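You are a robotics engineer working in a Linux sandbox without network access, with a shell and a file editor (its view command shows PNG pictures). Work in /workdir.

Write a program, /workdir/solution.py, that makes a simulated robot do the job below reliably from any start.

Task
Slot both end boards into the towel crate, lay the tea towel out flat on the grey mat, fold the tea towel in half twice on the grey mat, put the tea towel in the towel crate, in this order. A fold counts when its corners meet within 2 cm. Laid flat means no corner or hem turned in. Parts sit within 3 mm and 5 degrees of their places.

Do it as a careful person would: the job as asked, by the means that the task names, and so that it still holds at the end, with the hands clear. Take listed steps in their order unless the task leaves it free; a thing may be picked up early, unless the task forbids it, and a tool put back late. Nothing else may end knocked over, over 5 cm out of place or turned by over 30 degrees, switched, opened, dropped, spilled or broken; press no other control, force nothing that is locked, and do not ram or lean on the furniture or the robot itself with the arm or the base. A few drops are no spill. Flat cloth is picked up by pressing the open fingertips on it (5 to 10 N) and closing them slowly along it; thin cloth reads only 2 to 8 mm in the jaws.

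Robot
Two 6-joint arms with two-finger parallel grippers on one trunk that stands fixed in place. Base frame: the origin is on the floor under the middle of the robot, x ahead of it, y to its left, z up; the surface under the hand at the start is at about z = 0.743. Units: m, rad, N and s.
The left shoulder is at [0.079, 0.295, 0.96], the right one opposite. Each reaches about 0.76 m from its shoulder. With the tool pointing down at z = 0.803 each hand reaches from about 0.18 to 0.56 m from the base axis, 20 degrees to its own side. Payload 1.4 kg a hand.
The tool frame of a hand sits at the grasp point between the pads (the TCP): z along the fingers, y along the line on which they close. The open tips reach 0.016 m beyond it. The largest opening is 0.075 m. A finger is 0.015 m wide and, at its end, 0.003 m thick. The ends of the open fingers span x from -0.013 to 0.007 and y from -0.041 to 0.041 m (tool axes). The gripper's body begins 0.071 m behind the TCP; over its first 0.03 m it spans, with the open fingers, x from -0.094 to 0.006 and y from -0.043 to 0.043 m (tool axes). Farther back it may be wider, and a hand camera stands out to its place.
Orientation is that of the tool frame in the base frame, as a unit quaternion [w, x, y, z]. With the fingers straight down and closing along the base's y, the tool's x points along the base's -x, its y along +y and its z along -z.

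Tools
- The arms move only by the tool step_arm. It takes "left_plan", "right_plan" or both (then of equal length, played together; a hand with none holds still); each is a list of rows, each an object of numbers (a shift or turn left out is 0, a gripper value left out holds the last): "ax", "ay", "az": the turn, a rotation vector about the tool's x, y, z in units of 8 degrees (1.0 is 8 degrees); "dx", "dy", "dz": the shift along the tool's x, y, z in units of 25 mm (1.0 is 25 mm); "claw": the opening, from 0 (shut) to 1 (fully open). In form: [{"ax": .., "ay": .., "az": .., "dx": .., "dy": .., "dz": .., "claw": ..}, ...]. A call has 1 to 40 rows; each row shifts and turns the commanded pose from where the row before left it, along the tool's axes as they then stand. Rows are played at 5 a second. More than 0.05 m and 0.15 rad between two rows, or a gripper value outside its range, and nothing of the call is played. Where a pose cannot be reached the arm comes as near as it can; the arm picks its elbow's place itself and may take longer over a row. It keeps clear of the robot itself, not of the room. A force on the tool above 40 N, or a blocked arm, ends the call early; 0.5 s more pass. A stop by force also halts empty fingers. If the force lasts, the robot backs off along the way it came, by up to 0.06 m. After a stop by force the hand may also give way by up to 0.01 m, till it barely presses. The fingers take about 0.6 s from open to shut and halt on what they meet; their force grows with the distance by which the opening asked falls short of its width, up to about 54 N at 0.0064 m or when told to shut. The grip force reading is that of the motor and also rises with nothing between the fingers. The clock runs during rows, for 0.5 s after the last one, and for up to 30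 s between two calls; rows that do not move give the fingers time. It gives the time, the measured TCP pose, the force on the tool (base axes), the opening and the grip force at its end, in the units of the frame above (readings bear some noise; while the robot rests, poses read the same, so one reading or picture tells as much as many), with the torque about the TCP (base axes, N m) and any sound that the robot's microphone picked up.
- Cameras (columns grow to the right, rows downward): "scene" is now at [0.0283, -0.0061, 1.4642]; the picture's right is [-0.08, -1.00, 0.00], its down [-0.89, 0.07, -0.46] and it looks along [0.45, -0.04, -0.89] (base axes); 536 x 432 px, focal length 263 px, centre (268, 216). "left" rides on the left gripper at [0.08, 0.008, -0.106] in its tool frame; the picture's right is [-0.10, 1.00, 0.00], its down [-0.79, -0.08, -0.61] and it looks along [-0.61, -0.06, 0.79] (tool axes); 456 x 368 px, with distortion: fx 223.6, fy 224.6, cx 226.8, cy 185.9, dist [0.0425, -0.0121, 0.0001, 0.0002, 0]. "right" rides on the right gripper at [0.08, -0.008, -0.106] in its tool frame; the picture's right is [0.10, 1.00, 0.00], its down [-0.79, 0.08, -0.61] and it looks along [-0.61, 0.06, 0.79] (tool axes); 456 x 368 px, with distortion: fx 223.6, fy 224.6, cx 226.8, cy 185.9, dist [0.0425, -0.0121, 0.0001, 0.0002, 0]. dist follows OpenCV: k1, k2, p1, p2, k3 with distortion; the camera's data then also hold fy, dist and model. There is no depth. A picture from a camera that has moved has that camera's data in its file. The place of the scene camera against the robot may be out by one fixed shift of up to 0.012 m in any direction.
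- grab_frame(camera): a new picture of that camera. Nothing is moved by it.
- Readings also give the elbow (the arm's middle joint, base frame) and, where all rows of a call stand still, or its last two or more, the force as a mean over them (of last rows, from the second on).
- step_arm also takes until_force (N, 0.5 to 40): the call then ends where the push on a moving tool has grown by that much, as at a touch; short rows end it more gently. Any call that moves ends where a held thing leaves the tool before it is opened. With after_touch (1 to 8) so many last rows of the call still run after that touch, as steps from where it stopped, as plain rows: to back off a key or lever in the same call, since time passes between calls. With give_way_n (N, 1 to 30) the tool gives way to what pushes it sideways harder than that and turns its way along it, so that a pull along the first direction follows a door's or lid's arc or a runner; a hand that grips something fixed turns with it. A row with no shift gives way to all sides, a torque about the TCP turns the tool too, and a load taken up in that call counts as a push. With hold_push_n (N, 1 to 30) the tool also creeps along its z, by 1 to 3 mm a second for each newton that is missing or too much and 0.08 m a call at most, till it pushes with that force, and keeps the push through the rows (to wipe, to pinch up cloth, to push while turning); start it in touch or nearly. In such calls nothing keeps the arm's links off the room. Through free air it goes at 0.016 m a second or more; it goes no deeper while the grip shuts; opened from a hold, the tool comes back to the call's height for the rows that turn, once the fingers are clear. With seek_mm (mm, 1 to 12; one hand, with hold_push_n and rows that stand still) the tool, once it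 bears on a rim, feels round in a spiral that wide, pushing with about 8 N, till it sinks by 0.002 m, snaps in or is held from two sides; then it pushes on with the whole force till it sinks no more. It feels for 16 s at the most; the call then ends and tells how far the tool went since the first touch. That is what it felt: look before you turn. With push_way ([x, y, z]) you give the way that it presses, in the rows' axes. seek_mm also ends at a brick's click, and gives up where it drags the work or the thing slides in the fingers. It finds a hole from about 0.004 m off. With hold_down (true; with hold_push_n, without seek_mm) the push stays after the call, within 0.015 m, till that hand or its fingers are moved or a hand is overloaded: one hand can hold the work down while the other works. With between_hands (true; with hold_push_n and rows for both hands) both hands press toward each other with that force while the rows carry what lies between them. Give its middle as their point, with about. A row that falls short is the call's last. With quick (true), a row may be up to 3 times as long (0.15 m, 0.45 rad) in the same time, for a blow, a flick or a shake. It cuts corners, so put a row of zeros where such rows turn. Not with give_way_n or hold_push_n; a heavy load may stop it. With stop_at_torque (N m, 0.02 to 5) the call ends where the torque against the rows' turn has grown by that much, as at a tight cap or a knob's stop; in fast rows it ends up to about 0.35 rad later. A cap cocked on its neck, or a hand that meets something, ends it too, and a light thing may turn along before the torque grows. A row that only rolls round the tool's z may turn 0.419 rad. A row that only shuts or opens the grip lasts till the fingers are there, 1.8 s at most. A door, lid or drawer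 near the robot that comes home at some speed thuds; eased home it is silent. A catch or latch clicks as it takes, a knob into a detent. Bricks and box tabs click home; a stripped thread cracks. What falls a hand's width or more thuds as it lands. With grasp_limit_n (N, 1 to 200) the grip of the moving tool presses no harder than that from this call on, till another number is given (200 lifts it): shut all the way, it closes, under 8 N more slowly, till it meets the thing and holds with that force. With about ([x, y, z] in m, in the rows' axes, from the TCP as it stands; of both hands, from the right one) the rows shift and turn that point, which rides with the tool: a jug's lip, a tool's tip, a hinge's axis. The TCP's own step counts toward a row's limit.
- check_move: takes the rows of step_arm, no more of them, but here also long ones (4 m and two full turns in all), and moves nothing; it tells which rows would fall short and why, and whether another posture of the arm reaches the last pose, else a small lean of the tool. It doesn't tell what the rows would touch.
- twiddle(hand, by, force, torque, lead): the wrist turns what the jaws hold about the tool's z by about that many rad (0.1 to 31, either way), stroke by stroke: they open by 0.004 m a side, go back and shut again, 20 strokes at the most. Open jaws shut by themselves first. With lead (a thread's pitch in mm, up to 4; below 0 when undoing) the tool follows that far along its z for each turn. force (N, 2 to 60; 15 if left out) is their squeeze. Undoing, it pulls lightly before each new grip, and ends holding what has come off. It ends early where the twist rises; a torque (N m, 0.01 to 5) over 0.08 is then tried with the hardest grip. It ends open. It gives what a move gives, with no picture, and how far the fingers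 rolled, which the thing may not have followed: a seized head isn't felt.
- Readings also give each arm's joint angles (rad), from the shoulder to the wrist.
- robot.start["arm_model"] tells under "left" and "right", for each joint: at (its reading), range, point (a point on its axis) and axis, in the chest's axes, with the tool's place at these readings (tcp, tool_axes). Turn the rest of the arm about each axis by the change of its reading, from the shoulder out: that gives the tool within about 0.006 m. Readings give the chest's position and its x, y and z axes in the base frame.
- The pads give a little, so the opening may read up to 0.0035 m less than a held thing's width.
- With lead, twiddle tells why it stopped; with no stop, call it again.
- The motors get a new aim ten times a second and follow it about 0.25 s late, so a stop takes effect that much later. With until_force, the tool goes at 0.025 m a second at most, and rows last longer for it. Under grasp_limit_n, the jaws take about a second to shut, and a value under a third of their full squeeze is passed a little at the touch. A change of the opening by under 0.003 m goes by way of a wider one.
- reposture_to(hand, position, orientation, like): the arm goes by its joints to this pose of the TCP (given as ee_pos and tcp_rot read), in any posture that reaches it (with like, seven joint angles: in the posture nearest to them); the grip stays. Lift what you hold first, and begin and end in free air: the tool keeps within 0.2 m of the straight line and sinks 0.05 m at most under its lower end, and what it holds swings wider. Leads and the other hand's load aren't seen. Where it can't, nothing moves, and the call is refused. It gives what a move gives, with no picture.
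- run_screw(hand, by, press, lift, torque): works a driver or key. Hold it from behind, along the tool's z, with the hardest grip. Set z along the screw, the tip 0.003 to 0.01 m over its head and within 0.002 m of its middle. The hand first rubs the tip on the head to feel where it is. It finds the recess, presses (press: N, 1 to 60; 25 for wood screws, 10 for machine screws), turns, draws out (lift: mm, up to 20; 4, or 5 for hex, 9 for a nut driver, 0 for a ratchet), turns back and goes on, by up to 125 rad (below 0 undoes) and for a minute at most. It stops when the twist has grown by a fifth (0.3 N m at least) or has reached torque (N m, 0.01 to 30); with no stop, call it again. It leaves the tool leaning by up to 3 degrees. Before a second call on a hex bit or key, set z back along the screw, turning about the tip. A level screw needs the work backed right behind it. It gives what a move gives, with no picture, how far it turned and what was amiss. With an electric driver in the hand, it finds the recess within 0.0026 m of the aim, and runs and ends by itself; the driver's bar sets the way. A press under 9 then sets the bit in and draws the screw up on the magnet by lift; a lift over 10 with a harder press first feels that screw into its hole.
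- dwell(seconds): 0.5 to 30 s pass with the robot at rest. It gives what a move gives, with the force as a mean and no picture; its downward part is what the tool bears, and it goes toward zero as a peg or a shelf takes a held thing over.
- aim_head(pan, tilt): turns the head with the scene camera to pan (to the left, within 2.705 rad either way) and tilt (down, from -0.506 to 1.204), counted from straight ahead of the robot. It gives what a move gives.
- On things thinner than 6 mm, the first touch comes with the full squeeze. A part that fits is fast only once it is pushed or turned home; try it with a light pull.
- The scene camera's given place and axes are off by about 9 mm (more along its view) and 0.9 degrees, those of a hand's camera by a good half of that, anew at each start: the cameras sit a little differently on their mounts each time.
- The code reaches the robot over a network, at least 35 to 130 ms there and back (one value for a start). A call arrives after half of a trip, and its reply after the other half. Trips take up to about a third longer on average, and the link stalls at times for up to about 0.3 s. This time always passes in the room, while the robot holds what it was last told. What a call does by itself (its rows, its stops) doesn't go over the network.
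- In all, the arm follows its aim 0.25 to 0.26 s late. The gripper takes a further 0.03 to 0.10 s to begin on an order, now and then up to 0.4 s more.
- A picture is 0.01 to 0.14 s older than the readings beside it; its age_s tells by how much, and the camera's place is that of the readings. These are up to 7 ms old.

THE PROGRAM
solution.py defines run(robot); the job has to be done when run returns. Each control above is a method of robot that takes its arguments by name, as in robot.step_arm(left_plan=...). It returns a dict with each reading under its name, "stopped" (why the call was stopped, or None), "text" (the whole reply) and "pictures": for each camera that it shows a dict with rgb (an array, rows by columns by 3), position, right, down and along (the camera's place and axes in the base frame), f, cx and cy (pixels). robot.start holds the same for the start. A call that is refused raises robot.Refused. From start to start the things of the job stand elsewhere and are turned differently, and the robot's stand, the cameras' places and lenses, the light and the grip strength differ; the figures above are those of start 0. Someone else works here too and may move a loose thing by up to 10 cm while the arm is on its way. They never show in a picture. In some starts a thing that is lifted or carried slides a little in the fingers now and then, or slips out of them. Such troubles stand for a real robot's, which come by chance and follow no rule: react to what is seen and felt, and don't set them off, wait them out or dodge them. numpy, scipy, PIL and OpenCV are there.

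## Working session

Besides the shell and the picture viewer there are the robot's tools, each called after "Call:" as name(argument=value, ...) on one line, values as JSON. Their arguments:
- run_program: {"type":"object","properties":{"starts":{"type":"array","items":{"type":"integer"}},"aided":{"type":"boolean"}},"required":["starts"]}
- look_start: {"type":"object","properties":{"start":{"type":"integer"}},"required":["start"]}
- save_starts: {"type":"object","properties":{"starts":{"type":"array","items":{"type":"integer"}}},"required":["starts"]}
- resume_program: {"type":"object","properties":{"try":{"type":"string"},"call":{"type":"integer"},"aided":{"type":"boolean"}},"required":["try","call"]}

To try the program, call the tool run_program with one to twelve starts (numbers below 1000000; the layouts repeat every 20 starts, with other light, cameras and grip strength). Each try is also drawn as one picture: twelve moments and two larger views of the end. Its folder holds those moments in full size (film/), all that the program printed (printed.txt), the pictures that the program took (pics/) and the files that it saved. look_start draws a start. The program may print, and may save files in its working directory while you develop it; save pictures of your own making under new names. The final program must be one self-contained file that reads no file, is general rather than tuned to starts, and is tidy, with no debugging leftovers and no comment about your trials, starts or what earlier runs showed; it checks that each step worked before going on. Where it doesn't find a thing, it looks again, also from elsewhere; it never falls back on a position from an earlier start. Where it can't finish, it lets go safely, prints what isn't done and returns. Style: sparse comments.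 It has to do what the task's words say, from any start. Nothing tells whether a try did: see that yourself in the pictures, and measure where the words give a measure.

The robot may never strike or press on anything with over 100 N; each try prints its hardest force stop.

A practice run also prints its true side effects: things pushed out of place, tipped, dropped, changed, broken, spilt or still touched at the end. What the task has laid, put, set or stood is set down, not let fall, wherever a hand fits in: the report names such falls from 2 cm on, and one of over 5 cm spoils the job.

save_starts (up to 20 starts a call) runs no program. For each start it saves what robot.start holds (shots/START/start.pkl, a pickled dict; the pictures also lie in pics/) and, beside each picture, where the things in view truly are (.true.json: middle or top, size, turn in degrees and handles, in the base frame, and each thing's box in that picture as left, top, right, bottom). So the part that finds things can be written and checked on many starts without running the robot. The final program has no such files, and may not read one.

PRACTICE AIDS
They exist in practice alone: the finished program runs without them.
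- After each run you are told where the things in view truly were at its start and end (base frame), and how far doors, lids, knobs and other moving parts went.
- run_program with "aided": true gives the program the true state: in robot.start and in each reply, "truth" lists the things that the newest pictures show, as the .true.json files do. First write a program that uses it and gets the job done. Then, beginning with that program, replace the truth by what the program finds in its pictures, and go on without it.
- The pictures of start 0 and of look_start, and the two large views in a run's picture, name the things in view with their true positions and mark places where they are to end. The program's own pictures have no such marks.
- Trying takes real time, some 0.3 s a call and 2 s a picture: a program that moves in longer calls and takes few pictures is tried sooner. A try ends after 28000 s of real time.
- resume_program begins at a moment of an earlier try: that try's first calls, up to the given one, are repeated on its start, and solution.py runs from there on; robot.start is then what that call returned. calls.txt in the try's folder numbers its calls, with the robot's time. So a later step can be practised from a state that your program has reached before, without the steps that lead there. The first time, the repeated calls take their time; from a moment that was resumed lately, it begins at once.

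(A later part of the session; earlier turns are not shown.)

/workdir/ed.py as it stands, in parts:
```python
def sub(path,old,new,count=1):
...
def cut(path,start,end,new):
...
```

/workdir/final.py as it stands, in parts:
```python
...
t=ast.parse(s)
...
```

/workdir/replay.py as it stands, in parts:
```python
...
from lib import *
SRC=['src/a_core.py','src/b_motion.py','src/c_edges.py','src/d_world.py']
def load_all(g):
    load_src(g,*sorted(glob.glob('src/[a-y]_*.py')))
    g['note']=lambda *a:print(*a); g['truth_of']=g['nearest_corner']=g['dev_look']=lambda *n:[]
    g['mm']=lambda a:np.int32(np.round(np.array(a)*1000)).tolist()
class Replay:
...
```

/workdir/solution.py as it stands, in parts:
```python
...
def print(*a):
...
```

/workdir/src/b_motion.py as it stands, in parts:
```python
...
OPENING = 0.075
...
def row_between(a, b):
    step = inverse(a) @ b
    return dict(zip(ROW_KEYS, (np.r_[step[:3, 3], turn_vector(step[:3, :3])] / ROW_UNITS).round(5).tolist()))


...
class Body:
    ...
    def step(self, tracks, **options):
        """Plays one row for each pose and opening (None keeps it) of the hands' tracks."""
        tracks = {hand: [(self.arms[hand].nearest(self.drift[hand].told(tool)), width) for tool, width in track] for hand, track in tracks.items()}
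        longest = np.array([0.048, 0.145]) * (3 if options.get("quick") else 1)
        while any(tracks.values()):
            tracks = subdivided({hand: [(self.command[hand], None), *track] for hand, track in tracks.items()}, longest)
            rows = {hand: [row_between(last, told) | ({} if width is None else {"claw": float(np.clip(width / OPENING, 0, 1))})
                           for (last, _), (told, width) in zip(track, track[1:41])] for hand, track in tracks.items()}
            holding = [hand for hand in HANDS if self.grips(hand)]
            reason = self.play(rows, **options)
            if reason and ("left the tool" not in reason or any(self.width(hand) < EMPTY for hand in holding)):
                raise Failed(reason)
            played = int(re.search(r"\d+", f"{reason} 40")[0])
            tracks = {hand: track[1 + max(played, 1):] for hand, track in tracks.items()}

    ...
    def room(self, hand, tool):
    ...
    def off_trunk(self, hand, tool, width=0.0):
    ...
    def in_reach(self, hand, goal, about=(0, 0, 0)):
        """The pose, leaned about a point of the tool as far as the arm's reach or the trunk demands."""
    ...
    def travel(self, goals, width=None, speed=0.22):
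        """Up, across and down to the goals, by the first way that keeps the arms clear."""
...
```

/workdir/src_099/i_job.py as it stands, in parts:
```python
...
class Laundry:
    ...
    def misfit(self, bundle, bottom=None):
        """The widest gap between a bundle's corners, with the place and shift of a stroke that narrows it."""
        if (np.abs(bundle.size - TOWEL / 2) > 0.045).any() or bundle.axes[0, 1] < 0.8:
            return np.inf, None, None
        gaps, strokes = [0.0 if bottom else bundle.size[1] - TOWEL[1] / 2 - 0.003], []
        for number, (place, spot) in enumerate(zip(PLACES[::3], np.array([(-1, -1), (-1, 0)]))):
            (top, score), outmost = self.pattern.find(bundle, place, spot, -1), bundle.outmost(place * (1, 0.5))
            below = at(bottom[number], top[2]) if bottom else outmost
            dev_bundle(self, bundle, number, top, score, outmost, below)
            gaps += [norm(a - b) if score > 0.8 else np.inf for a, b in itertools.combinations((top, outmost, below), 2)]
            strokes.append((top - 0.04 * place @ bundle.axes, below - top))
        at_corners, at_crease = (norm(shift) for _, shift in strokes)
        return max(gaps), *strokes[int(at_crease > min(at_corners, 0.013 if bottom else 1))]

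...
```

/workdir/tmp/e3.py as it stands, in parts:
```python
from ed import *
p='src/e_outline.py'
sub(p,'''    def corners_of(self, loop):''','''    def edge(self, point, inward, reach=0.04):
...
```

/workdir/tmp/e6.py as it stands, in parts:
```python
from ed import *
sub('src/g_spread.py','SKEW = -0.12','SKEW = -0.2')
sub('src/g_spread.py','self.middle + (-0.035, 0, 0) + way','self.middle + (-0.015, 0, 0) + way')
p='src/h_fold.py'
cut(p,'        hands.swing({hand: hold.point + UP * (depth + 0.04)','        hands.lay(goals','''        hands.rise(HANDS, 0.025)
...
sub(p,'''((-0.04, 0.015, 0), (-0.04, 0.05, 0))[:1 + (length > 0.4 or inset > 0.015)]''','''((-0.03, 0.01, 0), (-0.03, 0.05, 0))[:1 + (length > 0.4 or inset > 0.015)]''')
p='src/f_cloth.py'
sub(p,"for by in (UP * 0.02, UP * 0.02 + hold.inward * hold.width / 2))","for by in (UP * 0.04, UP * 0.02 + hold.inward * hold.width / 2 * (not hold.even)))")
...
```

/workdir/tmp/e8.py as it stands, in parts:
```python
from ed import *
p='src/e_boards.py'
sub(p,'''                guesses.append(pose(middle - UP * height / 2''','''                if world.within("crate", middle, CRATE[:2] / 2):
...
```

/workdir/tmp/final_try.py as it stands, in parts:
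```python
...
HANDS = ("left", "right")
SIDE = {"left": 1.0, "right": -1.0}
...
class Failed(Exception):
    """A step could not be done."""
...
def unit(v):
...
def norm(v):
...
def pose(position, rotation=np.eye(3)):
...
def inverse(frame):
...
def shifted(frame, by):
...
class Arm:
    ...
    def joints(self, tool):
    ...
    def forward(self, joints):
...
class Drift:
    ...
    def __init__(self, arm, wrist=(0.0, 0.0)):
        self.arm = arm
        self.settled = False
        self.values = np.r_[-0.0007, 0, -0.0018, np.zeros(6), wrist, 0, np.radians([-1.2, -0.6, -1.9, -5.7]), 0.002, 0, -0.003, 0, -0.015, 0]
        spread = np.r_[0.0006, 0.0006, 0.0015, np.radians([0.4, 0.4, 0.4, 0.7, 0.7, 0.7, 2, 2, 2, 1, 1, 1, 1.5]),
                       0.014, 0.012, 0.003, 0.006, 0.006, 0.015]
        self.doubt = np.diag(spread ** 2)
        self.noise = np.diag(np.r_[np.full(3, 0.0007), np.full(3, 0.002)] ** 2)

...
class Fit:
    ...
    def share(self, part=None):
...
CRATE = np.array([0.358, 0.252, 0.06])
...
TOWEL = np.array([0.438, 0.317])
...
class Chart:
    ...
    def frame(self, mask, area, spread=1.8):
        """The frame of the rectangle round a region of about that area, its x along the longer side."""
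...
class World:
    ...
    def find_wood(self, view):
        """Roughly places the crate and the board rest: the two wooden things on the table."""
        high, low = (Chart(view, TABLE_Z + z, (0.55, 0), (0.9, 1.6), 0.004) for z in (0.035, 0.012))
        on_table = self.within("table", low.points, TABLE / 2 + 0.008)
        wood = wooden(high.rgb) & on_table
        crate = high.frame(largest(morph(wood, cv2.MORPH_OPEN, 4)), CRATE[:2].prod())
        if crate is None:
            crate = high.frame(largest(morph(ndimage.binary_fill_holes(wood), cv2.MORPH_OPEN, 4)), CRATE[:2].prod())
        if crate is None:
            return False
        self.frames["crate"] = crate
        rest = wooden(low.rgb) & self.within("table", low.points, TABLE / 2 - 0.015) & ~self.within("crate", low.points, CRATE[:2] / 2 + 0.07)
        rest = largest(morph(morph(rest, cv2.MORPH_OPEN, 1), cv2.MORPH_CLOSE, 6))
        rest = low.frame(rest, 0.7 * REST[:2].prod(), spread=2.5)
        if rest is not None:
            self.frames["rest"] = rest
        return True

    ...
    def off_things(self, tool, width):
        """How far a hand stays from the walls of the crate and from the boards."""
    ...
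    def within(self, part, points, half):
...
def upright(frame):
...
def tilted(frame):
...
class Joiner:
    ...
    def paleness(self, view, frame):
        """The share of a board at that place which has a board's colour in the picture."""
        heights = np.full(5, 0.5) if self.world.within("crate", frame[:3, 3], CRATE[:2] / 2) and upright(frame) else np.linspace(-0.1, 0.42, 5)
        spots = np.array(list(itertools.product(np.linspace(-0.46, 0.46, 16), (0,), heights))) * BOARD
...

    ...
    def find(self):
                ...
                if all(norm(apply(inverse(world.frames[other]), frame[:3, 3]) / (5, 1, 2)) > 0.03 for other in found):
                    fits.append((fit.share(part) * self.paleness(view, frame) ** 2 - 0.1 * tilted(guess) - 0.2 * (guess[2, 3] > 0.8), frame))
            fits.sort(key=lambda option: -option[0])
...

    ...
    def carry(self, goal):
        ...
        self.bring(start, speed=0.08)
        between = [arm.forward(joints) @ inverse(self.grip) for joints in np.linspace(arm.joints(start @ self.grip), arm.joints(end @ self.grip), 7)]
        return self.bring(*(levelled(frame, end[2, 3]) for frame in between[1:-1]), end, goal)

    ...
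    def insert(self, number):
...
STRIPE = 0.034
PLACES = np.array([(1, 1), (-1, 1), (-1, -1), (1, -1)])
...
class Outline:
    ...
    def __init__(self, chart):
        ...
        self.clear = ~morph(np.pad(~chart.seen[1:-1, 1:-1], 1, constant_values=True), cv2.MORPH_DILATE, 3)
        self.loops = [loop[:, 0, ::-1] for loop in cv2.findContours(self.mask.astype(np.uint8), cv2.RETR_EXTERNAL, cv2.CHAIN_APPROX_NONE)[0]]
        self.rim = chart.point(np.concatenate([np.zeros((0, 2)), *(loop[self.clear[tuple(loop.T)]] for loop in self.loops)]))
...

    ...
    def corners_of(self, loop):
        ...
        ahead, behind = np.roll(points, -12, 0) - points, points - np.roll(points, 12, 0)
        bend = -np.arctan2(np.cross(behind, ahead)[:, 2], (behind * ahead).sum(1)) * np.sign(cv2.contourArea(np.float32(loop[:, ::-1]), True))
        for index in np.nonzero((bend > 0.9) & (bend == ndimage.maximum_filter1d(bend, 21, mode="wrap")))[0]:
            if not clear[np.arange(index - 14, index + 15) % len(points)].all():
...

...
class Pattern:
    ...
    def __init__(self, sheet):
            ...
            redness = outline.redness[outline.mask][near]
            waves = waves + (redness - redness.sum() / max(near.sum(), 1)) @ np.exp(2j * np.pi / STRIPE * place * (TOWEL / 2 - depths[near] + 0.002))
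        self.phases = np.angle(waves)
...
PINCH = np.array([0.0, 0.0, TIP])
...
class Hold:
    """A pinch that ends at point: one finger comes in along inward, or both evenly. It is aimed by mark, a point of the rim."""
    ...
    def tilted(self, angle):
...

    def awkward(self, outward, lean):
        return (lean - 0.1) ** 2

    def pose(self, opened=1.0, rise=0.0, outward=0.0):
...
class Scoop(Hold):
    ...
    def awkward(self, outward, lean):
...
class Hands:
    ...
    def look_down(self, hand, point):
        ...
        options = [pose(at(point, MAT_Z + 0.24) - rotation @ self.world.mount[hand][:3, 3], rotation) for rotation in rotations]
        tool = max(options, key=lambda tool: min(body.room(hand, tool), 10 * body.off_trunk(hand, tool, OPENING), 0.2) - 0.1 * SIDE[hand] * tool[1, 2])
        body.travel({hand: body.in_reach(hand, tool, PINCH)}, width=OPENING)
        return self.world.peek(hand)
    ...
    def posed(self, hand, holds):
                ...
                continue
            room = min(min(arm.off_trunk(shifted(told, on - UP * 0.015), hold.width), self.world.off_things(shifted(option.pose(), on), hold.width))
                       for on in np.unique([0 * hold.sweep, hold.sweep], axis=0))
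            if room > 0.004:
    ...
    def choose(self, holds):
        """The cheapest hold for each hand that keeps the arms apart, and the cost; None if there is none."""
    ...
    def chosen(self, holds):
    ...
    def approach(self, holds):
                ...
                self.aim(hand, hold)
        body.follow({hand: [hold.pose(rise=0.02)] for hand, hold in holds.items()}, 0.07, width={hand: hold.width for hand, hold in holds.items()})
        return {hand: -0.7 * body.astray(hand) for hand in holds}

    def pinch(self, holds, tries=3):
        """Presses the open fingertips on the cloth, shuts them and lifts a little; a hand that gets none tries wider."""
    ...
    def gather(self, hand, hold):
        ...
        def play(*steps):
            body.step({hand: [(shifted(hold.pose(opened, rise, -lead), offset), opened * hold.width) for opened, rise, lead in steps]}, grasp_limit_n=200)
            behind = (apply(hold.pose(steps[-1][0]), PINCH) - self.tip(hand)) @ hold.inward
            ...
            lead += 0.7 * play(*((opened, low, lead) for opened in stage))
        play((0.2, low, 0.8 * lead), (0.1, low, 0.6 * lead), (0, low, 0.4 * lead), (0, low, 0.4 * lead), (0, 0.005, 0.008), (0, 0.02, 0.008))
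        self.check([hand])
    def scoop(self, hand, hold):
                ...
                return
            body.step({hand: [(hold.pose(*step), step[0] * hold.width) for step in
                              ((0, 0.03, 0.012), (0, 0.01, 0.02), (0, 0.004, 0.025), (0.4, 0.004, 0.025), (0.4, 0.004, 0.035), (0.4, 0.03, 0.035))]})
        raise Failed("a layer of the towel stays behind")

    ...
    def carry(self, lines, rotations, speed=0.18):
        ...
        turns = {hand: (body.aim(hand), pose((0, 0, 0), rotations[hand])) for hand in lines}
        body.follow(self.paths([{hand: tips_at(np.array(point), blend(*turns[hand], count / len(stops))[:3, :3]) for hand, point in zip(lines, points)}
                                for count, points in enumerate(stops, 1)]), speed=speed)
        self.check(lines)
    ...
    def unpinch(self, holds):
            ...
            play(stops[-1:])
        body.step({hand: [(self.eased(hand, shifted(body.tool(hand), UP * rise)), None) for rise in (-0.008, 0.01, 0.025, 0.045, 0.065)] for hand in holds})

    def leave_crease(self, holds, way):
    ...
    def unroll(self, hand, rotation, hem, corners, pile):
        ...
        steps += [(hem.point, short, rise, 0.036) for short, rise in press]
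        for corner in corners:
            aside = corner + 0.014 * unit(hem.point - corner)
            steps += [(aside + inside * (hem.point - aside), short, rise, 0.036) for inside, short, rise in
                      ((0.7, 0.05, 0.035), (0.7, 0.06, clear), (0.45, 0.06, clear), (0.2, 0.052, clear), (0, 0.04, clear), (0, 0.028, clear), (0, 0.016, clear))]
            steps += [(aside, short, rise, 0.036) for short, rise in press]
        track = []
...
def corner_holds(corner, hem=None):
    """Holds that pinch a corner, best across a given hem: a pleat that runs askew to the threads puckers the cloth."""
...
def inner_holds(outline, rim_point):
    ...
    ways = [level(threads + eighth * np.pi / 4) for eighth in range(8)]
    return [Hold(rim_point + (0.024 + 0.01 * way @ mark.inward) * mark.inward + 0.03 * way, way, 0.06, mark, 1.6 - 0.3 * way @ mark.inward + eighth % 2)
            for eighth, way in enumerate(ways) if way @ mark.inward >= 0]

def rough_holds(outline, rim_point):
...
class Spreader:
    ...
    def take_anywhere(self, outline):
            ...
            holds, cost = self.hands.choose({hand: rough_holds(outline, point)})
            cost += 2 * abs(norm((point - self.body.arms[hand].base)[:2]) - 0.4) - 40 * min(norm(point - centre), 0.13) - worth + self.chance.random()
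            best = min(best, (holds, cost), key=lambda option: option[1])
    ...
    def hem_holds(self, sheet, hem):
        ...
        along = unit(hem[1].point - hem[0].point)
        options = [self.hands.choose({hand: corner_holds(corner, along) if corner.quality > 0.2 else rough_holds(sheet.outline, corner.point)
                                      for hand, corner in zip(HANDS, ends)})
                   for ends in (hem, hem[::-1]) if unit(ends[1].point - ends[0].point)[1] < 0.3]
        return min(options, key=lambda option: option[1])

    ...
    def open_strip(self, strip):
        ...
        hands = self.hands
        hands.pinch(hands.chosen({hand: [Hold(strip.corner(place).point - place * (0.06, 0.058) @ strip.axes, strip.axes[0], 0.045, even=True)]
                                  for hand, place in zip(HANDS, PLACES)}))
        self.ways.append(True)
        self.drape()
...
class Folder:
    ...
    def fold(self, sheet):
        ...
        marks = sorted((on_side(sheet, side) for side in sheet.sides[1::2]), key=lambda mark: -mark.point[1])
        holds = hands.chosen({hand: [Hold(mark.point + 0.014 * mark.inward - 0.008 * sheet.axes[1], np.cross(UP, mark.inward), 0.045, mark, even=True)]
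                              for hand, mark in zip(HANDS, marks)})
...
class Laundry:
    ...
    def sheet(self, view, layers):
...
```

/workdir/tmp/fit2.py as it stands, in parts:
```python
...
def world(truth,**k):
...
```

```bash
cd /workdir; cat > tmp/e.py <<'EOF'
from ed import *
A='src/a_core.py'; J='src/i_job.py'; G='src/g_spread.py'; F='src/f_cloth.py'; H='src/h_fold.py'; W='src/d_world.py'; B='src/e_boards.py'; O='src/e_outline.py'; M='src/b_motion.py'
sub(A,"np.radians([-1.2, -0.6, -1.9, -5.7]), 0.002","np.radians([-1.2, -0.6, -1.9, -5.7]),\n                            0.002")
sub(M,"for tool, width in track] for hand, track in tracks.items()}\n        longest","for tool, width in track]\n                  for hand, track in tracks.items()}\n        longest")
sub(W,'''TABLE / 2 - 0.015) & ~self.within("crate", low.points''','''TABLE / 2 - 0.015)\n        rest &= ~self.within("crate", low.points''')
sub(B,'''        heights = np.full(5, 0.5) if self.world.within("crate", frame[:3, 3], CRATE[:2] / 2) and upright(frame) else''','''        in_crate = self.world.within("crate", frame[:3, 3], CRATE[:2] / 2)
        heights = np.full(5, 0.5) if in_crate and upright(frame) else''')
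sub(B,'''                    fits.append((fit.share(part) * self.paleness(view, frame) ** 2 - 0.1 * tilted(guess) - 0.2 * (guess[2, 3] > 0.8), frame))''','''                    unlikely = 0.1 * tilted(guess) + 0.2 * (guess[2, 3] > 0.8)
                    fits.append((fit.share(part) * self.paleness(view, frame) ** 2 - unlikely, frame))''')
sub(B,'''        between = [arm.forward(joints) @ inverse(self.grip) for joints in np.linspace(arm.joints(start @ self.grip), arm.joints(end @ self.grip), 7)]''','''        postures = np.linspace(arm.joints(start @ self.grip), arm.joints(end @ self.grip), 7)
        between = [arm.forward(joints) @ inverse(self.grip) for joints in postures]''')
sub(O,'''        self.loops = [loop[:, 0, ::-1] for loop in cv2.findContours(self.mask.astype(np.uint8), cv2.RETR_EXTERNAL, cv2.CHAIN_APPROX_NONE)[0]]''','''        contours, _ = cv2.findContours(self.mask.astype(np.uint8), cv2.RETR_EXTERNAL, cv2.CHAIN_APPROX_NONE)
        self.loops = [loop[:, 0, ::-1] for loop in contours]''')
sub(O,'''(behind * ahead).sum(1)) * np.sign(cv2''','''(behind * ahead).sum(1))\n        bend *= np.sign(cv2''')
sub(O,'''            waves = waves + (redness - redness.sum() / max(near.sum(), 1)) @ np.exp(2j * np.pi / STRIPE * place * (TOWEL / 2 - depths[near] + 0.002))''','''            spots = place * (TOWEL / 2 - depths[near] + 0.002)
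            waves = waves + (redness - redness.sum() / max(near.sum(), 1)) @ np.exp(2j * np.pi / STRIPE * spots)''')
sub(F,'''        tool = max(options, key=lambda tool: min(body.room(hand, tool), 10 * body.off_trunk(hand, tool, OPENING), 0.2) - 0.1 * SIDE[hand] * tool[1, 2])
        body.travel({hand: body.in_reach(hand, tool, PINCH)}, width=OPENING)''','''        merits = [min(body.room(hand, tool), 10 * body.off_trunk(hand, tool, OPENING), 0.2) - 0.1 * SIDE[hand] * tool[1, 2]
                  for tool in options]
        body.travel({hand: body.in_reach(hand, options[np.argmax(merits)], PINCH)}, width=OPENING)''')
sub(F,'''hold.width), self.world.off_things(''','''hold.width),\n                           self.world.off_things(''')
sub(F,'''holds.items()}, 0.07, width={hand''','''holds.items()}, 0.07,\n                    width={hand''')
sub(F,'''            body.step({hand: [(shifted(hold.pose(opened, rise, -lead), offset), opened * hold.width) for opened, rise, lead in steps]}, grasp_limit_n=200)''','''            track = [(shifted(hold.pose(opened, rise, -lead), offset), opened * hold.width) for opened, rise, lead in steps]
            body.step({hand: track}, grasp_limit_n=200)''')
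sub(F,'''(0, low, 0.4 * lead), (0, low, 0.4 * lead), (0, 0.005''','''*[(0, low, 0.4 * lead)] * 2, (0, 0.005''')
cut(F,'''            body.step({hand: [(hold.pose(*step), step[0] * hold.width) for step in''','''        raise Failed("a layer''','''            steps = ((0, 0.03, 0.012), (0, 0.01, 0.02), (0, 0.004, 0.025), (0.4, 0.004, 0.025), (0.4, 0.004, 0.035), (0.4, 0.03, 0.035))
            body.step({hand: [(hold.pose(*step), step[0] * hold.width) for step in steps]})
''')
sub(F,'''[:3, :3]) for hand, point in zip(lines, points)}
                                for count,''','''[:3, :3])
                                 for hand, point in zip(lines, points)} for count,''')
sub(F,'''(-0.008, 0.01, 0.025, 0.045, 0.065)] for hand in holds})''','''(-0.008, 0.01, 0.025, 0.045, 0.065)]\n                   for hand in holds})''')
cut(F,'''            steps += [(aside + inside * (hem.point - aside), short, rise, 0.036) for inside, short, rise in''','''            steps += [(aside, short''','''            steps += [(aside + inside * (hem.point - aside), short, rise, 0.036) for inside, short, rise in outward]
''')
sub(F,'''        for corner in corners:
            aside = corner + 0.014''','''        outward = [(0.7, 0.05, 0.035), (0.7, 0.06, clear), (0.45, 0.06, clear), (0.2, 0.052, clear)]
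        outward += [(0, short, clear) for short in (0.04, 0.028, 0.016)]
        for corner in corners:
            aside = corner + 0.014''')
sub(G,'''way, 0.06, mark, 1.6 - 0.3 * way @ mark.inward + eighth % 2)
            for eighth''','''way, 0.06, mark,
                 1.6 - 0.3 * way @ mark.inward + eighth % 2) for eighth''')
sub(G,'''            cost += 2 * abs(norm((point - self.body.arms[hand].base)[:2]) - 0.4) - 40 * min(norm(point - centre), 0.13) - worth + self.chance.random()''','''            worth += 40 * min(norm(point - centre), 0.13)
            cost += 2 * abs(norm((point - self.body.arms[hand].base)[:2]) - 0.4) - worth + self.chance.random()''')
cut(G,'''        options = [self.hands.choose({hand: corner_holds(corner, along)''','''        return min(options''','''        holds = {corner: corner_holds(corner, along) if corner.quality > 0.2 else rough_holds(sheet.outline, corner.point)
                 for corner in hem}
        options = [self.hands.choose({hand: holds[corner] for hand, corner in zip(HANDS, ends)})
                   for ends in (hem, hem[::-1]) if unit(ends[1].point - ends[0].point)[1] < 0.3]
''')
cut(G,'''        hands.pinch(hands.chosen({hand: [Hold(strip.corner''','''        self.ways.append(True)''','''        points = [strip.corner(place).point - place * (0.06, 0.058) @ strip.axes for place in PLACES[:2]]
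        hands.pinch(hands.chosen({hand: [Hold(point, strip.axes[0], 0.045, even=True)] for hand, point in zip(HANDS, points)}))
''')
sub(H,'''        holds = hands.chosen({hand: [Hold(mark.point + 0.014 * mark.inward - 0.008 * sheet.axes[1], np''','''        nearer = -0.008 * sheet.axes[1]
        holds = hands.chosen({hand: [Hold(mark.point + 0.014 * mark.inward + nearer, np''')
sub(F,'''    def awkward(self, outward, lean):
        return (lean''','''    def awkward(self, _outward, lean):
        return (lean''')
EOF
python3 -c "import sys;sys.path.insert(0,'.');exec(open('tmp/e.py').read())"; python3 final.py tmp/final_try.py;  awk 'length>140{print NR": "$0}' tmp/final_try.py; ./py tmp/t78.py 018_start1 2>&1 | tail -5; cat tmp/x18.py mkres
```

```text
unused set()
unused in awkward {'_outward'}
2313 lines; longest 140
  File "/workdir/tmp/t78.py", line 1, in <module>
    exec(open('tmp/t76.py').read())
    ~~~~^^^^^^^^^^^^^^^^^^^^^^^^^^^
  File "<string>", line 8, in <module>
NameError: name 'V' is not defined

def run(robot):
    b,w=resumed(robot); J=Joiner(w); La=Laundry(w,J); H=La.hands; S=La.spreader
    def look():
        sh=La.sheet(La.look(),1); r=La.flat(sh); print('!',[l for l in _LINES if ' look ' in l][-1],r); return sh
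    sh=look()
    for tw in (True,False):
        S.ways=[not tw]*5; S.relay(sh); sh=look()
#!/usr/bin/env python3
# usage: mkres tmp/xN.py run:call ...   (embeds the calibrations of those moments)
import sys,pickle,subprocess,numpy as np
def L(x):
    if isinstance(x,dict): return {k:L(v) for k,v in x.items()}
    if isinstance(x,(tuple,list)): return [L(v) for v in x]
    return x.tolist() if isinstance(x,np.ndarray) else x
out=[]
for a in sys.argv[2:]:
    r,n=a.split(':'); n=int(n); C=pickle.load(open(f'runs/{r}/cals.pkl','rb')); log=pickle.load(open(f'runs/{r}/log.pkl','rb'))
    st=[o for _,_,o in log[:n+1] if 'left_ee_pos' in o][-1]
    out.append((st['time'],L(C[n]),{k:L(v) for k,v in st.items() if k not in('pictures','truth','text','arm_model')}))
open('tmp/_res.py','w').write('\n_RES='+repr(out)+'''
def resumed(robot):
    st=robot.dwell(seconds=.5)
    for k,v in st.items(): robot.start.setdefault(k,v)
    _,c,_=min(_RES,key=lambda r:abs(r[0]-st['time']))
    b=Body(robot); b.state=st; w=World(b); restore(w,c); return b,w
''')
subprocess.run(['./mkall','tmp/_res.py',sys.argv[1]])
```

```bash
cd /workdir; sed -i '1i V={}' tmp/t76.py; ./py tmp/t78.py 018_start1 2>&1 | tail -5; python3 final.py; cp solution.py final_v1.py; cp -r src src_v1; python3 - <<'EOF'
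import ast,builtins,symtable
s=open('/workdir/solution.py').read(); g={}; exec(s,g)
def walk(t):
    for y in t.get_symbols():
        if y.is_global() and y.is_referenced() and y.get_name() not in g and not hasattr(builtins,y.get_name()): print('undefined',t.get_name(),y.get_name())
    for c in t.get_children(): walk(c)
walk(symtable.symtable(s,'s','exec'))
EOF
sed -n '/^# -* the job/,$p' solution.py
```

```text
  File "/workdir/tmp/t78.py", line 1, in <module>
    exec(open('tmp/t76.py').read())
    ~~~~^^^^^^^^^^^^^^^^^^^^^^^^^^^
  File "<string>", line 9, in <module>
KeyError: 'slant'
unused set()
unused in awkward {'_outward'}
2313 lines; longest 140
undefined top way
undefined top along
undefined top lean
# ---------------------------------------------------------------- the job

STEPS = ("slot both end boards into the crate", "lay the towel out flat", "fold it once", "fold it twice", "put it in the crate")
MISHAPS = (Failed, ValueError, IndexError, cv2.error)  # a picture that shows too little also fails in the arithmetic


class Laundry:
    """Takes the towel through its steps, and goes back to an earlier one where a look shows that it must."""

    def __init__(self, world):
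        self.world, self.body, self.hands = world, world.body, Hands(world)
        self.spreader, self.folder = Spreader(self.hands), Folder(self.hands)
        self.done, self.mishaps, self.near_misses, self.lenience = 0, 0, 0, 0
        self.pattern, self.bottom = None, None

    def look(self):
        self.body.park()
        view, frames = self.world.overview(), dict(self.world.frames)
        if not self.world.crate_stays(view):
            with contextlib.suppress(Unseen):
                frames = self.world.follow_crate(view)
            self.world.frames = frames
        return view

    def sheet(self, view, layers):
        return Sheet(self.hands.outline(view, MAT_Z + 0.002 * layers))

    def on_mat(self, sheet, slack):
        return self.world.within("mat", sheet.outline.rim, MAT / 2 + slack).all()

    def flat(self, sheet):
        """Whether the towel lies across the mat with all its hems and corners out."""
        self.near_misses += sheet.share > 0.98
        slack = np.clip(self.near_misses - 6, 0, 10)
        if sheet.share < 1.006 - 0.002 * slack or sheet.dent() > 0.008 + 0.0004 * slack:
            return False
        if sheet.axes[0, 1] < 0.95 or not self.on_mat(sheet, 0.007):
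            return False
        self.pattern = Pattern(sheet)
        found = [self.pattern.find(sheet, place, place) for place in PLACES]
        return all(norm(sheet.corner(place).point - own) < 0.012 and score > 0.88 for place, (own, score) in zip(PLACES, found))

    def even(self, strip):
        """Whether the halves of a strip cover each other: where the lower falls short, the strip is too broad or a corner blunt."""
        slack = 0.001 * self.lenience
        if not strip.measures(TOWEL * (1, 0.5), 0.012 + 2 * slack):
            return False
        found = [self.pattern.find(strip, place, place) for place in PLACES[:2]]
        self.bottom = [found[0][0], strip.corner(PLACES[3]).point + 0.004 * strip.axes[1]]
        return all(norm(strip.corner(place).point - top) < 0.009 + slack and strip.breadth(place[0]) < TOWEL[1] / 2 + 0.0105 + slack
                   and score > 0.935 - 0.02 * self.lenience and strip.corner(place).quality > 0.5 - 0.15 * self.lenience
                   for place, (top, score) in zip(PLACES, found))

    def misfit(self, bundle, bottom=None):
        """The widest gap between a bundle's corners, with the place and shift of a stroke that narrows it."""
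        if (np.abs(bundle.size - TOWEL / 2) > 0.045).any() or bundle.axes[0, 1] < 0.8:
            return np.inf, None, np.zeros(3)
        gaps, strokes = [0.0 if bottom else bundle.size[1] - TOWEL[1] / 2 - 0.003], []
        for number, (place, spot) in enumerate(zip(PLACES[::3], np.array([(-1, -1), (-1, 0)]))):
            (top, score), outmost = self.pattern.find(bundle, place, spot, -1), bundle.outmost(place * (1, 0.5))
            below = at(bottom[number], top[2]) if bottom else outmost
            gaps += [norm(a - b) if score > 0.8 else np.inf for a, b in itertools.combinations((top, outmost, below), 2)]
            strokes.append((top - 0.04 * place @ bundle.axes, below - top))
        at_corners, at_crease = (norm(shift) for _, shift in strokes)
        return max(gaps), *strokes[int(at_crease > min(at_corners, 0.013 if bottom else 1))]

    def in_crate(self, view):
        rim = self.hands.outline(view, TABLE_Z + CRATE[2]).rim
        return len(rim) > 0 and self.world.within("crate", rim, (SLOT_X + 0.005, CRATE[1] / 2)).all()

    def evened(self, measure, enough):
        """Strokes a bundle's top layer till its corners meet; returns whether they do."""
        for strokes in range(5):
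            widest, place, shift = measure()
            if self.bottom and strokes == 0:
                self.folder.allow_for(shift[1])
            if widest < enough + 0.001 * strokes or widest > 0.06 or norm(shift) < 0.006 or strokes == 4:
                return widest < 0.018
            self.hands.stroke(HANDS[int(place[1] < 0)], place, shift)

    def evened_on_mat(self):
        return self.evened(lambda: self.misfit(self.sheet(self.look(), 4), self.bottom), 0.015)

    def evened_in_crate(self, centre):
        def measure():
            above = self.hands.look_down("right", centre + (0.03, 0.05, 0))
            return self.misfit(Sheet(Outline(Chart(above, MAT_Z + 0.012, centre, 0.36, 0.001))))

        return self.evened(measure, 0.008)

    def advance(self):
        """Does the next thing that is due; True once the folded towel lies in the crate."""
        view = self.look()
        sheet = self.sheet(view, max(2 * self.done, 1))
        if self.done == 0 and self.flat(sheet):
            self.done, self.near_misses, self.spreader = 1, self.near_misses // 2, Spreader(self.hands)
            self.folder.fold(sheet)
        elif self.done == 0:
            self.spreader.improve(sheet)
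        elif self.done < 3 and sheet.measures(TOWEL * (1, 0.5), 0.06):
            self.from_strip(sheet)
        elif self.done == 1:
            self.done = 0
        elif self.on_mat(sheet, 0.03):
            self.from_bundle()
        elif self.done == 3 and self.in_crate(view) and self.evened_in_crate(sheet.centre):
            return True
        else:
            self.undo()
        self.mishaps = 0
        return False

    def from_strip(self, strip):
        if self.even(strip):
            self.done = 2
            self.folder.fold_again(strip)
        else:
            self.done, self.lenience = 0, min(self.lenience + 1, 4)
            self.spreader.open_strip(strip)

    def from_bundle(self):
        if self.evened_on_mat():
            self.done, self.bottom = 3, None
            self.folder.stow(self.sheet(self.look(), 4))
        else:
            self.undo()

    def undo(self):
        self.done, sheet = 0, self.sheet(self.look(), 4)
        if sheet.measures(TOWEL / 2, 0.05):
            self.spreader.open_up(sheet.outline, self.pattern.find(sheet, PLACES[0], PLACES[2], -1)[0])

    def put_down(self):
        self.mishaps += 1
        if self.mishaps > 2:
            self.done = 0
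        self.spreader.put_down()


def recover(worker, mishap):
    for _ in range(2):
        with contextlib.suppress(*MISHAPS):
            worker.put_down()
            if isinstance(mishap, Unseen):
                worker.world.look_from_elsewhere()
            return
    worker.body.lower_and_open()


def persist(worker, rounds):
    """Lets a worker advance till its part is done; after a mishap it puts down what it holds and looks anew."""
    for _ in range(rounds):
        try:
            if worker.advance():
                return True
        except MISHAPS as mishap:
            recover(worker, mishap)
    return False


def run(robot):
    body, done = Body(robot), 0
    world = World(body)
    try:
        world.survey()
        world.calibrate()
        if persist(Joiner(world), 16):
            laundry = Laundry(world)
            done = len(STEPS) if persist(laundry, 80) else 1 + laundry.done
        body.park()
    except (*MISHAPS, robot.Refused) as mishap:
        body.lower_and_open()
        print(f"Stopped: {mishap}")
    print("Done." if done == len(STEPS) else "Not done: " + "; ".join(STEPS[done:]))
```

```bash
cd /workdir; sed -i "1s/.*/V=dict(slant=.2,back=.08,shift=.008,drag=.004,arrive=.05)/" tmp/t76.py; cat > tmp/e.py <<'EOF'
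from ed import *
J='src/i_job.py'
sub(J,"return np.inf, None, np.zeros(3)","return np.inf, None, None")
sub(J,"if self.bottom and strokes == 0:","if self.bottom and strokes == 0 and widest < np.inf:")
EOF
python3 -c "import sys;sys.path.insert(0,'.');exec(open('tmp/e.py').read())"; ./py tmp/t78.py 018_start1 2>&1 | tail -5; python3 final.py; cp solution.py final_v1.py; rm -r src_v1; cp -r src src_v1
```

```text
                     ~~~~^^^^^^^^^^^^^^^^^^^^^^^^^^^^^^^^^^^^^^^^^^^^^^^^^^^^^
  File "src/f_cloth.py", line 230, in play
    note('gather', np.round(steps[-1], 3), 'behind', mm(behind), mm(self.tip(hand)[2]), body.width(hand), body.force(hand))
                                                                                                          ^^^^^^^^^^
AttributeError: 'Body' object has no attribute 'force'
unused set()
unused in awkward {'_outward'}
2313 lines; longest 140
```

```bash
cd /workdir; sed -i "s/^    g\['mm'\]=/    g['Body'].force=lambda *a:0\n    g['mm']=/" replay.py; ./py tmp/t78.py 018_start1 2>&1 | tail -5
```

```text
strip
stow
  tight stow <module> right [ 0.408 -0.563  0.779] [ 0.422  0.151 -0.001]
  tight stow <module> right [ 0.408 -0.558  0.779] [ 0.436  0.151 -0.001]
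[-1.     -0.0044  0.    ]
```

Call:
run_program(starts=[160,161,162,163,164,165,166,167,168,169,170,171], aided=false)

```text
start 160: the program ran to its end; ended at 1372 s after 688 calls; force stops 0; side effects: none; picture: runs/100_start160/film.png
truly, at the start (base frame, m): end board middle [0.254, 0.306, 0.778], turned -67.0 degrees; end board middle [0.3, 0.326, 0.778], turned -67.0 degrees; tea towel middle [0.498, 0.309, 0.759], its own corners [[0.451, 0.386, 0.741], [0.403, 0.274, 0.741], [0.595, 0.3, 0.741], [0.554, 0.376, 0.741]], 24% lying open; grey mat top [0.445, -0.07, 0.743], turned -90.0 degrees; towel crate top [0.405, -0.465, 0.748], turned -90.0 degrees; board rest middle [0.277, 0.316, 0.75], turned -67.0 degrees; towel crate middle [0.405, -0.465, 0.77], turned -90.0 degrees
truly, at the end (base frame, m): end board middle [0.24, -0.465, 0.781], turned 89.0 degrees; end board middle [0.571, -0.469, 0.781], turned -91.0 degrees; tea towel middle [0.408, -0.456, 0.753], its own corners [[0.475, -0.352, 0.769], [0.471, -0.35, 0.77], [0.479, -0.35, 0.753], [0.477, -0.352, 0.751]], 25% lying open; grey mat top [0.445, -0.07, 0.743], turned -90.0 degrees; towel crate top [0.405, -0.467, 0.748], turned -91.0 degrees; towel crate middle [0.405, -0.467, 0.77], turned -91.0 degrees; board rest middle [0.278, 0.317, 0.75], turned -61.0 degrees
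Done.

start 161: the program ran to its end; ended at 480 s after 261 calls; force stops 0; side effects: none; picture: runs/100_start161/film.png
truly, at the start (base frame, m): end board middle [0.223, 0.329, 0.778], turned -82.0 degrees; end board middle [0.273, 0.336, 0.778], turned -82.0 degrees; tea towel middle [0.498, 0.309, 0.759], its own corners [[0.451, 0.386, 0.741], [0.403, 0.274, 0.741], [0.595, 0.3, 0.741], [0.554, 0.376, 0.741]], 24% lying open; grey mat top [0.445, -0.07, 0.743], turned -90.0 degrees; towel crate top [0.405, -0.465, 0.748], turned -90.0 degrees; board rest middle [0.248, 0.332, 0.75], turned -82.0 degrees
truly, at the end (base frame, m): end board middle [0.24, -0.465, 0.781], turned 90.0 degrees; end board middle [0.57, -0.466, 0.781], turned -90.0 degrees; tea towel middle [0.405, -0.473, 0.753], its own corners [[0.491, -0.387, 0.778], [0.485, -0.378, 0.756], [0.491, -0.376, 0.751], [0.486, -0.375, 0.749]], 25% lying open; grey mat top [0.445, -0.07, 0.743], turned -90.0 degrees; towel crate top [0.405, -0.465, 0.748], turned -90.0 degrees; towel crate middle [0.405, -0.465, 0.77], turned -90.0 degrees; board rest middle [0.247, 0.332, 0.75], turned -82.0 degrees
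Done.

start 162: the program ran to its end; ended at 695 s after 344 calls; force stops 0; side effects: none; picture: runs/100_start162/film.png
truly, at the start (base frame, m): end board middle [0.265, 0.355, 0.778], turned -102.0 degrees; end board middle [0.314, 0.344, 0.778], turned -102.0 degrees; tea towel middle [0.498, 0.309, 0.759], its own corners [[0.451, 0.386, 0.741], [0.403, 0.274, 0.741], [0.595, 0.3, 0.741], [0.554, 0.376, 0.741]], 24% lying open; grey mat top [0.445, -0.07, 0.743], turned -90.0 degrees; towel crate top [0.405, -0.465, 0.748], turned -90.0 degrees; board rest middle [0.29, 0.35, 0.75], turned -102.0 degrees; towel crate middle [0.405, -0.465, 0.77], turned -90.0 degrees
truly, at the end (base frame, m): end board middle [0.24, -0.464, 0.781], turned 90.0 degrees; end board middle [0.57, -0.466, 0.781], turned -90.0 degrees; tea towel middle [0.406, -0.462, 0.752], its own corners [[0.473, -0.353, 0.754], [0.477, -0.354, 0.749], [0.472, -0.357, 0.762], [0.469, -0.351, 0.758]], 25% lying open; grey mat top [0.445, -0.07, 0.743], turned -90.0 degrees; towel crate top [0.405, -0.465, 0.748], turned -90.0 degrees; towel crate middle [0.405, -0.465, 0.77], turned -90.0 degrees; board rest middle [0.288, 0.35, 0.75], turned -101.0 degrees
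Done.

start 163: the program ran to its end; ended at 1707 s after 822 calls; force stops 0; side effects: none; picture: runs/100_start163/film.png
truly, at the start (base frame, m): end board middle [0.29, 0.353, 0.778], turned -81.0 degrees; end board middle [0.339, 0.36, 0.778], turned -81.0 degrees; tea towel middle [0.498, 0.309, 0.759], its own corners [[0.451, 0.386, 0.741], [0.403, 0.274, 0.741], [0.595, 0.3, 0.741], [0.554, 0.376, 0.741]], 24% lying open; grey mat top [0.445, -0.07, 0.743], turned -90.0 degrees; towel crate top [0.405, -0.465, 0.748], turned -90.0 degrees; board rest middle [0.315, 0.357, 0.75], turned -81.0 degrees; towel crate middle [0.405, -0.465, 0.77], turned -90.0 degrees
truly, at the end (base frame, m): end board middle [0.24, -0.464, 0.781], turned -90.0 degrees; end board middle [0.57, -0.465, 0.781], turned -90.0 degrees; tea towel middle [0.398, -0.461, 0.753], its own corners [[0.464, -0.353, 0.756], [0.466, -0.357, 0.76], [0.465, -0.348, 0.749], [0.465, -0.352, 0.754]], 25% lying open; grey mat top [0.445, -0.07, 0.743], turned -90.0 degrees; towel crate top [0.405, -0.465, 0.748], turned -90.0 degrees; board rest middle [0.314, 0.356, 0.75], turned -80.0 degrees; towel crate middle [0.405, -0.465, 0.77], turned -90.0 degrees
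Done.

start 164: the program ran to its end; ended at 589 s after 293 calls; force stops 0; side effects: none; picture: runs/100_start164/film.png
truly, at the start (base frame, m): end board middle [0.297, 0.355, 0.778], turned -92.0 degrees; end board middle [0.347, 0.353, 0.778], turned -92.0 degrees; tea towel middle [0.498, 0.309, 0.759], its own corners [[0.451, 0.386, 0.741], [0.403, 0.274, 0.741], [0.595, 0.3, 0.741], [0.554, 0.376, 0.741]], 24% lying open; grey mat top [0.445, -0.07, 0.743], turned -90.0 degrees; towel crate top [0.405, -0.465, 0.748], turned -90.0 degrees; board rest middle [0.322, 0.354, 0.75], turned -92.0 degrees; towel crate middle [0.405, -0.465, 0.77], turned -90.0 degrees
truly, at the end (base frame, m): end board middle [0.24, -0.464, 0.781], turned 90.0 degrees; end board middle [0.57, -0.466, 0.781], turned -90.0 degrees; tea towel middle [0.4, -0.467, 0.751], its own corners [[0.469, -0.359, 0.754], [0.463, -0.366, 0.765], [0.469, -0.356, 0.749], [0.469, -0.356, 0.751]], 26% lying open; grey mat top [0.445, -0.07, 0.743], turned -90.0 degrees; towel crate top [0.405, -0.465, 0.748], turned -90.0 degrees; towel crate middle [0.405, -0.465, 0.77], turned -90.0 degrees; board rest middle [0.321, 0.354, 0.75], turned -92.0 degrees
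Done.

start 165: the program ran to its end; ended at 1236 s after 641 calls; force stops 0; side effects: none; picture: runs/100_start165/film.png
truly, at the start (base frame, m): end board middle [0.237, 0.328, 0.778], turned -96.0 degrees; end board middle [0.287, 0.323, 0.778], turned -96.0 degrees; tea towel middle [0.498, 0.309, 0.759], its own corners [[0.451, 0.386, 0.741], [0.403, 0.274, 0.741], [0.595, 0.3, 0.741], [0.554, 0.376, 0.741]], 24% lying open; grey mat top [0.445, -0.07, 0.743], turned -90.0 degrees; towel crate top [0.405, -0.465, 0.748], turned -90.0 degrees; board rest middle [0.262, 0.326, 0.75], turned -96.0 degrees; towel crate middle [0.405, -0.465, 0.77], turned -90.0 degrees
truly, at the end (base frame, m): end board middle [0.24, -0.465, 0.781], turned 90.0 degrees; end board middle [0.57, -0.465, 0.781], turned -90.0 degrees; tea towel middle [0.4, -0.462, 0.753], its own corners [[0.472, -0.357, 0.763], [0.472, -0.357, 0.761], [0.472, -0.354, 0.759], [0.47, -0.355, 0.756]], 25% lying open; grey mat top [0.445, -0.07, 0.743], turned -90.0 degrees; towel crate top [0.405, -0.465, 0.748], turned -90.0 degrees; board rest middle [0.258, 0.327, 0.75], turned -93.0 degrees; towel crate middle [0.405, -0.465, 0.77], turned -90.0 degrees
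Done.

start 166: the program ran to its end; ended at 496 s after 262 calls; force stops 0; side effects: none; picture: runs/100_start166/film.png
truly, at the start (base frame, m): end board middle [0.275, 0.32, 0.778], turned -83.0 degrees; end board middle [0.324, 0.327, 0.778], turned -83.0 degrees; tea towel middle [0.498, 0.309, 0.759], its own corners [[0.451, 0.386, 0.741], [0.403, 0.274, 0.741], [0.595, 0.3, 0.741], [0.554, 0.376, 0.741]], 24% lying open; grey mat top [0.445, -0.07, 0.743], turned -90.0 degrees; towel crate top [0.405, -0.465, 0.748], turned -90.0 degrees; board rest middle [0.3, 0.324, 0.75], turned -83.0 degrees
truly, at the end (base frame, m): end board middle [0.239, -0.465, 0.781], turned 90.0 degrees; end board middle [0.57, -0.466, 0.781], turned -90.0 degrees; tea towel middle [0.395, -0.463, 0.754], its own corners [[0.474, -0.36, 0.752], [0.475, -0.365, 0.753], [0.465, -0.355, 0.749], [0.466, -0.361, 0.75]], 25% lying open; grey mat top [0.445, -0.07, 0.743], turned -90.0 degrees; towel crate top [0.405, -0.465, 0.748], turned -90.0 degrees; towel crate middle [0.405, -0.465, 0.77], turned -90.0 degrees; board rest middle [0.297, 0.323, 0.75], turned -81.0 degrees
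Done.

start 167: the program ran to its end; ended at 676 s after 363 calls; force stops 0; side effects: none; picture: runs/100_start167/film.png
truly, at the start (base frame, m): end board middle [0.298, 0.356, 0.778], turned -84.0 degrees; end board middle [0.348, 0.361, 0.778], turned -84.0 degrees; tea towel middle [0.498, 0.309, 0.759], its own corners [[0.451, 0.386, 0.741], [0.403, 0.274, 0.741], [0.595, 0.3, 0.741], [0.554, 0.376, 0.741]], 24% lying open; grey mat top [0.445, -0.07, 0.743], turned -90.0 degrees; towel crate top [0.405, -0.465, 0.748], turned -90.0 degrees; board rest middle [0.323, 0.358, 0.75], turned -84.0 degrees
truly, at the end (base frame, m): end board middle [0.24, -0.464, 0.781], turned 90.0 degrees; end board middle [0.571, -0.466, 0.781], turned -90.0 degrees; tea towel middle [0.412, -0.464, 0.753], its own corners [[0.482, -0.355, 0.761], [0.483, -0.36, 0.753], [0.482, -0.358, 0.751], [0.483, -0.355, 0.749]], 25% lying open; grey mat top [0.445, -0.07, 0.743], turned -90.0 degrees; towel crate top [0.406, -0.465, 0.748], turned -90.0 degrees; towel crate middle [0.406, -0.465, 0.77], turned -90.0 degrees; board rest middle [0.322, 0.358, 0.75], turned -84.0 degrees
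Done.

start 168: the program ran to its end; ended at 1012 s after 506 calls; force stops 1, the hardest at 40 N; side effects: none; picture: runs/100_start168/film.png
truly, at the start (base frame, m): end board middle [0.242, 0.327, 0.778], turned -81.0 degrees; end board middle [0.292, 0.335, 0.778], turned -81.0 degrees; tea towel middle [0.498, 0.309, 0.759], its own corners [[0.451, 0.386, 0.741], [0.403, 0.274, 0.741], [0.595, 0.3, 0.741], [0.554, 0.376, 0.741]], 24% lying open; grey mat top [0.445, -0.07, 0.743], turned -90.0 degrees; towel crate top [0.405, -0.465, 0.748], turned -90.0 degrees; board rest middle [0.267, 0.331, 0.75], turned -81.0 degrees
truly, at the end (base frame, m): end board middle [0.24, -0.464, 0.781], turned 90.0 degrees; end board middle [0.57, -0.466, 0.781], turned -90.0 degrees; tea towel middle [0.403, -0.467, 0.752], its own corners [[0.481, -0.366, 0.754], [0.475, -0.364, 0.752], [0.481, -0.365, 0.751], [0.478, -0.361, 0.749]], 26% lying open; grey mat top [0.445, -0.07, 0.743], turned -90.0 degrees; towel crate top [0.405, -0.465, 0.748], turned -90.0 degrees; towel crate middle [0.405, -0.465, 0.77], turned -90.0 degrees; board rest middle [0.266, 0.331, 0.75], turned -81.0 degrees
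Done.

start 169: the program ran to its end; ended at 2154 s after 1033 calls; force stops 1, the hardest at 50 N; side effects: none; picture: runs/100_start169/film.png
truly, at the start (base frame, m): end board middle [0.255, 0.318, 0.778], turned -82.0 degrees; end board middle [0.305, 0.325, 0.778], turned -82.0 degrees; tea towel middle [0.498, 0.309, 0.759], its own corners [[0.451, 0.386, 0.741], [0.403, 0.274, 0.741], [0.595, 0.3, 0.741], [0.554, 0.376, 0.741]], 24% lying open; grey mat top [0.445, -0.07, 0.743], turned -90.0 degrees; towel crate top [0.405, -0.465, 0.748], turned -90.0 degrees; board rest middle [0.28, 0.322, 0.75], turned -82.0 degrees
truly, at the end (base frame, m): end board middle [0.24, -0.464, 0.781], turned 90.0 degrees; end board middle [0.57, -0.466, 0.781], turned -90.0 degrees; tea towel middle [0.411, -0.465, 0.752], its own corners [[0.494, -0.372, 0.769], [0.488, -0.371, 0.762], [0.491, -0.364, 0.752], [0.489, -0.364, 0.75]], 26% lying open; grey mat top [0.445, -0.07, 0.743], turned -90.0 degrees; towel crate top [0.405, -0.465, 0.748], turned -90.0 degrees; towel crate middle [0.405, -0.465, 0.77], turned -90.0 degrees; board rest middle [0.28, 0.321, 0.75], turned -82.0 degrees
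Done.

start 170: the program ran to its end; ended at 2076 s after 1041 calls; force stops 1, the hardest at 40 N; side effects: none; picture: runs/100_start170/film.png
truly, at the start (base frame, m): end board middle [0.281, 0.323, 0.778], turned -82.0 degrees; end board middle [0.33, 0.33, 0.778], turned -82.0 degrees; tea towel middle [0.498, 0.309, 0.759], its own corners [[0.451, 0.386, 0.741], [0.403, 0.274, 0.741], [0.595, 0.3, 0.741], [0.554, 0.376, 0.741]], 24% lying open; grey mat top [0.445, -0.07, 0.743], turned -90.0 degrees; towel crate top [0.405, -0.465, 0.748], turned -90.0 degrees; board rest middle [0.305, 0.326, 0.75], turned -82.0 degrees; towel crate middle [0.405, -0.465, 0.77], turned -90.0 degrees
truly, at the end (base frame, m): end board middle [0.24, -0.464, 0.781], turned 90.0 degrees; end board middle [0.57, -0.465, 0.781], turned -90.0 degrees; tea towel middle [0.41, -0.454, 0.754], its own corners [[0.495, -0.367, 0.752], [0.486, -0.353, 0.754], [0.494, -0.352, 0.762], [0.495, -0.352, 0.753]], 24% lying open; grey mat top [0.445, -0.07, 0.743], turned -90.0 degrees; towel crate top [0.405, -0.465, 0.748], turned -90.0 degrees; towel crate middle [0.405, -0.465, 0.77], turned -90.0 degrees; board rest middle [0.305, 0.326, 0.75], turned -81.0 degrees
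Done.

start 171: the program ran to its end; ended at 1677 s after 835 calls; force stops 4, the hardest at 43 N; side effects: none; picture: runs/100_start171/film.png
truly, at the start (base frame, m): end board middle [0.248, 0.348, 0.778], turned -80.0 degrees; end board middle [0.298, 0.357, 0.778], turned -80.0 degrees; tea towel middle [0.498, 0.309, 0.759], its own corners [[0.451, 0.386, 0.741], [0.403, 0.274, 0.741], [0.595, 0.3, 0.741], [0.554, 0.376, 0.741]], 24% lying open; grey mat top [0.445, -0.07, 0.743], turned -90.0 degrees; towel crate top [0.405, -0.465, 0.748], turned -90.0 degrees; board rest middle [0.273, 0.352, 0.75], turned -80.0 degrees
truly, at the end (base frame, m): end board middle [0.24, -0.465, 0.781], turned 90.0 degrees; end board middle [0.57, -0.465, 0.781], turned -90.0 degrees; tea towel middle [0.4, -0.46, 0.752], its own corners [[0.477, -0.358, 0.757], [0.479, -0.36, 0.757], [0.477, -0.354, 0.75], [0.473, -0.353, 0.752]], 26% lying open; grey mat top [0.445, -0.07, 0.743], turned -90.0 degrees; towel crate top [0.405, -0.465, 0.748], turned -90.0 degrees; board rest middle [0.273, 0.352, 0.75], turned -80.0 degrees; towel crate middle [0.405, -0.465, 0.77], turned -90.0 degrees
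Done.
```

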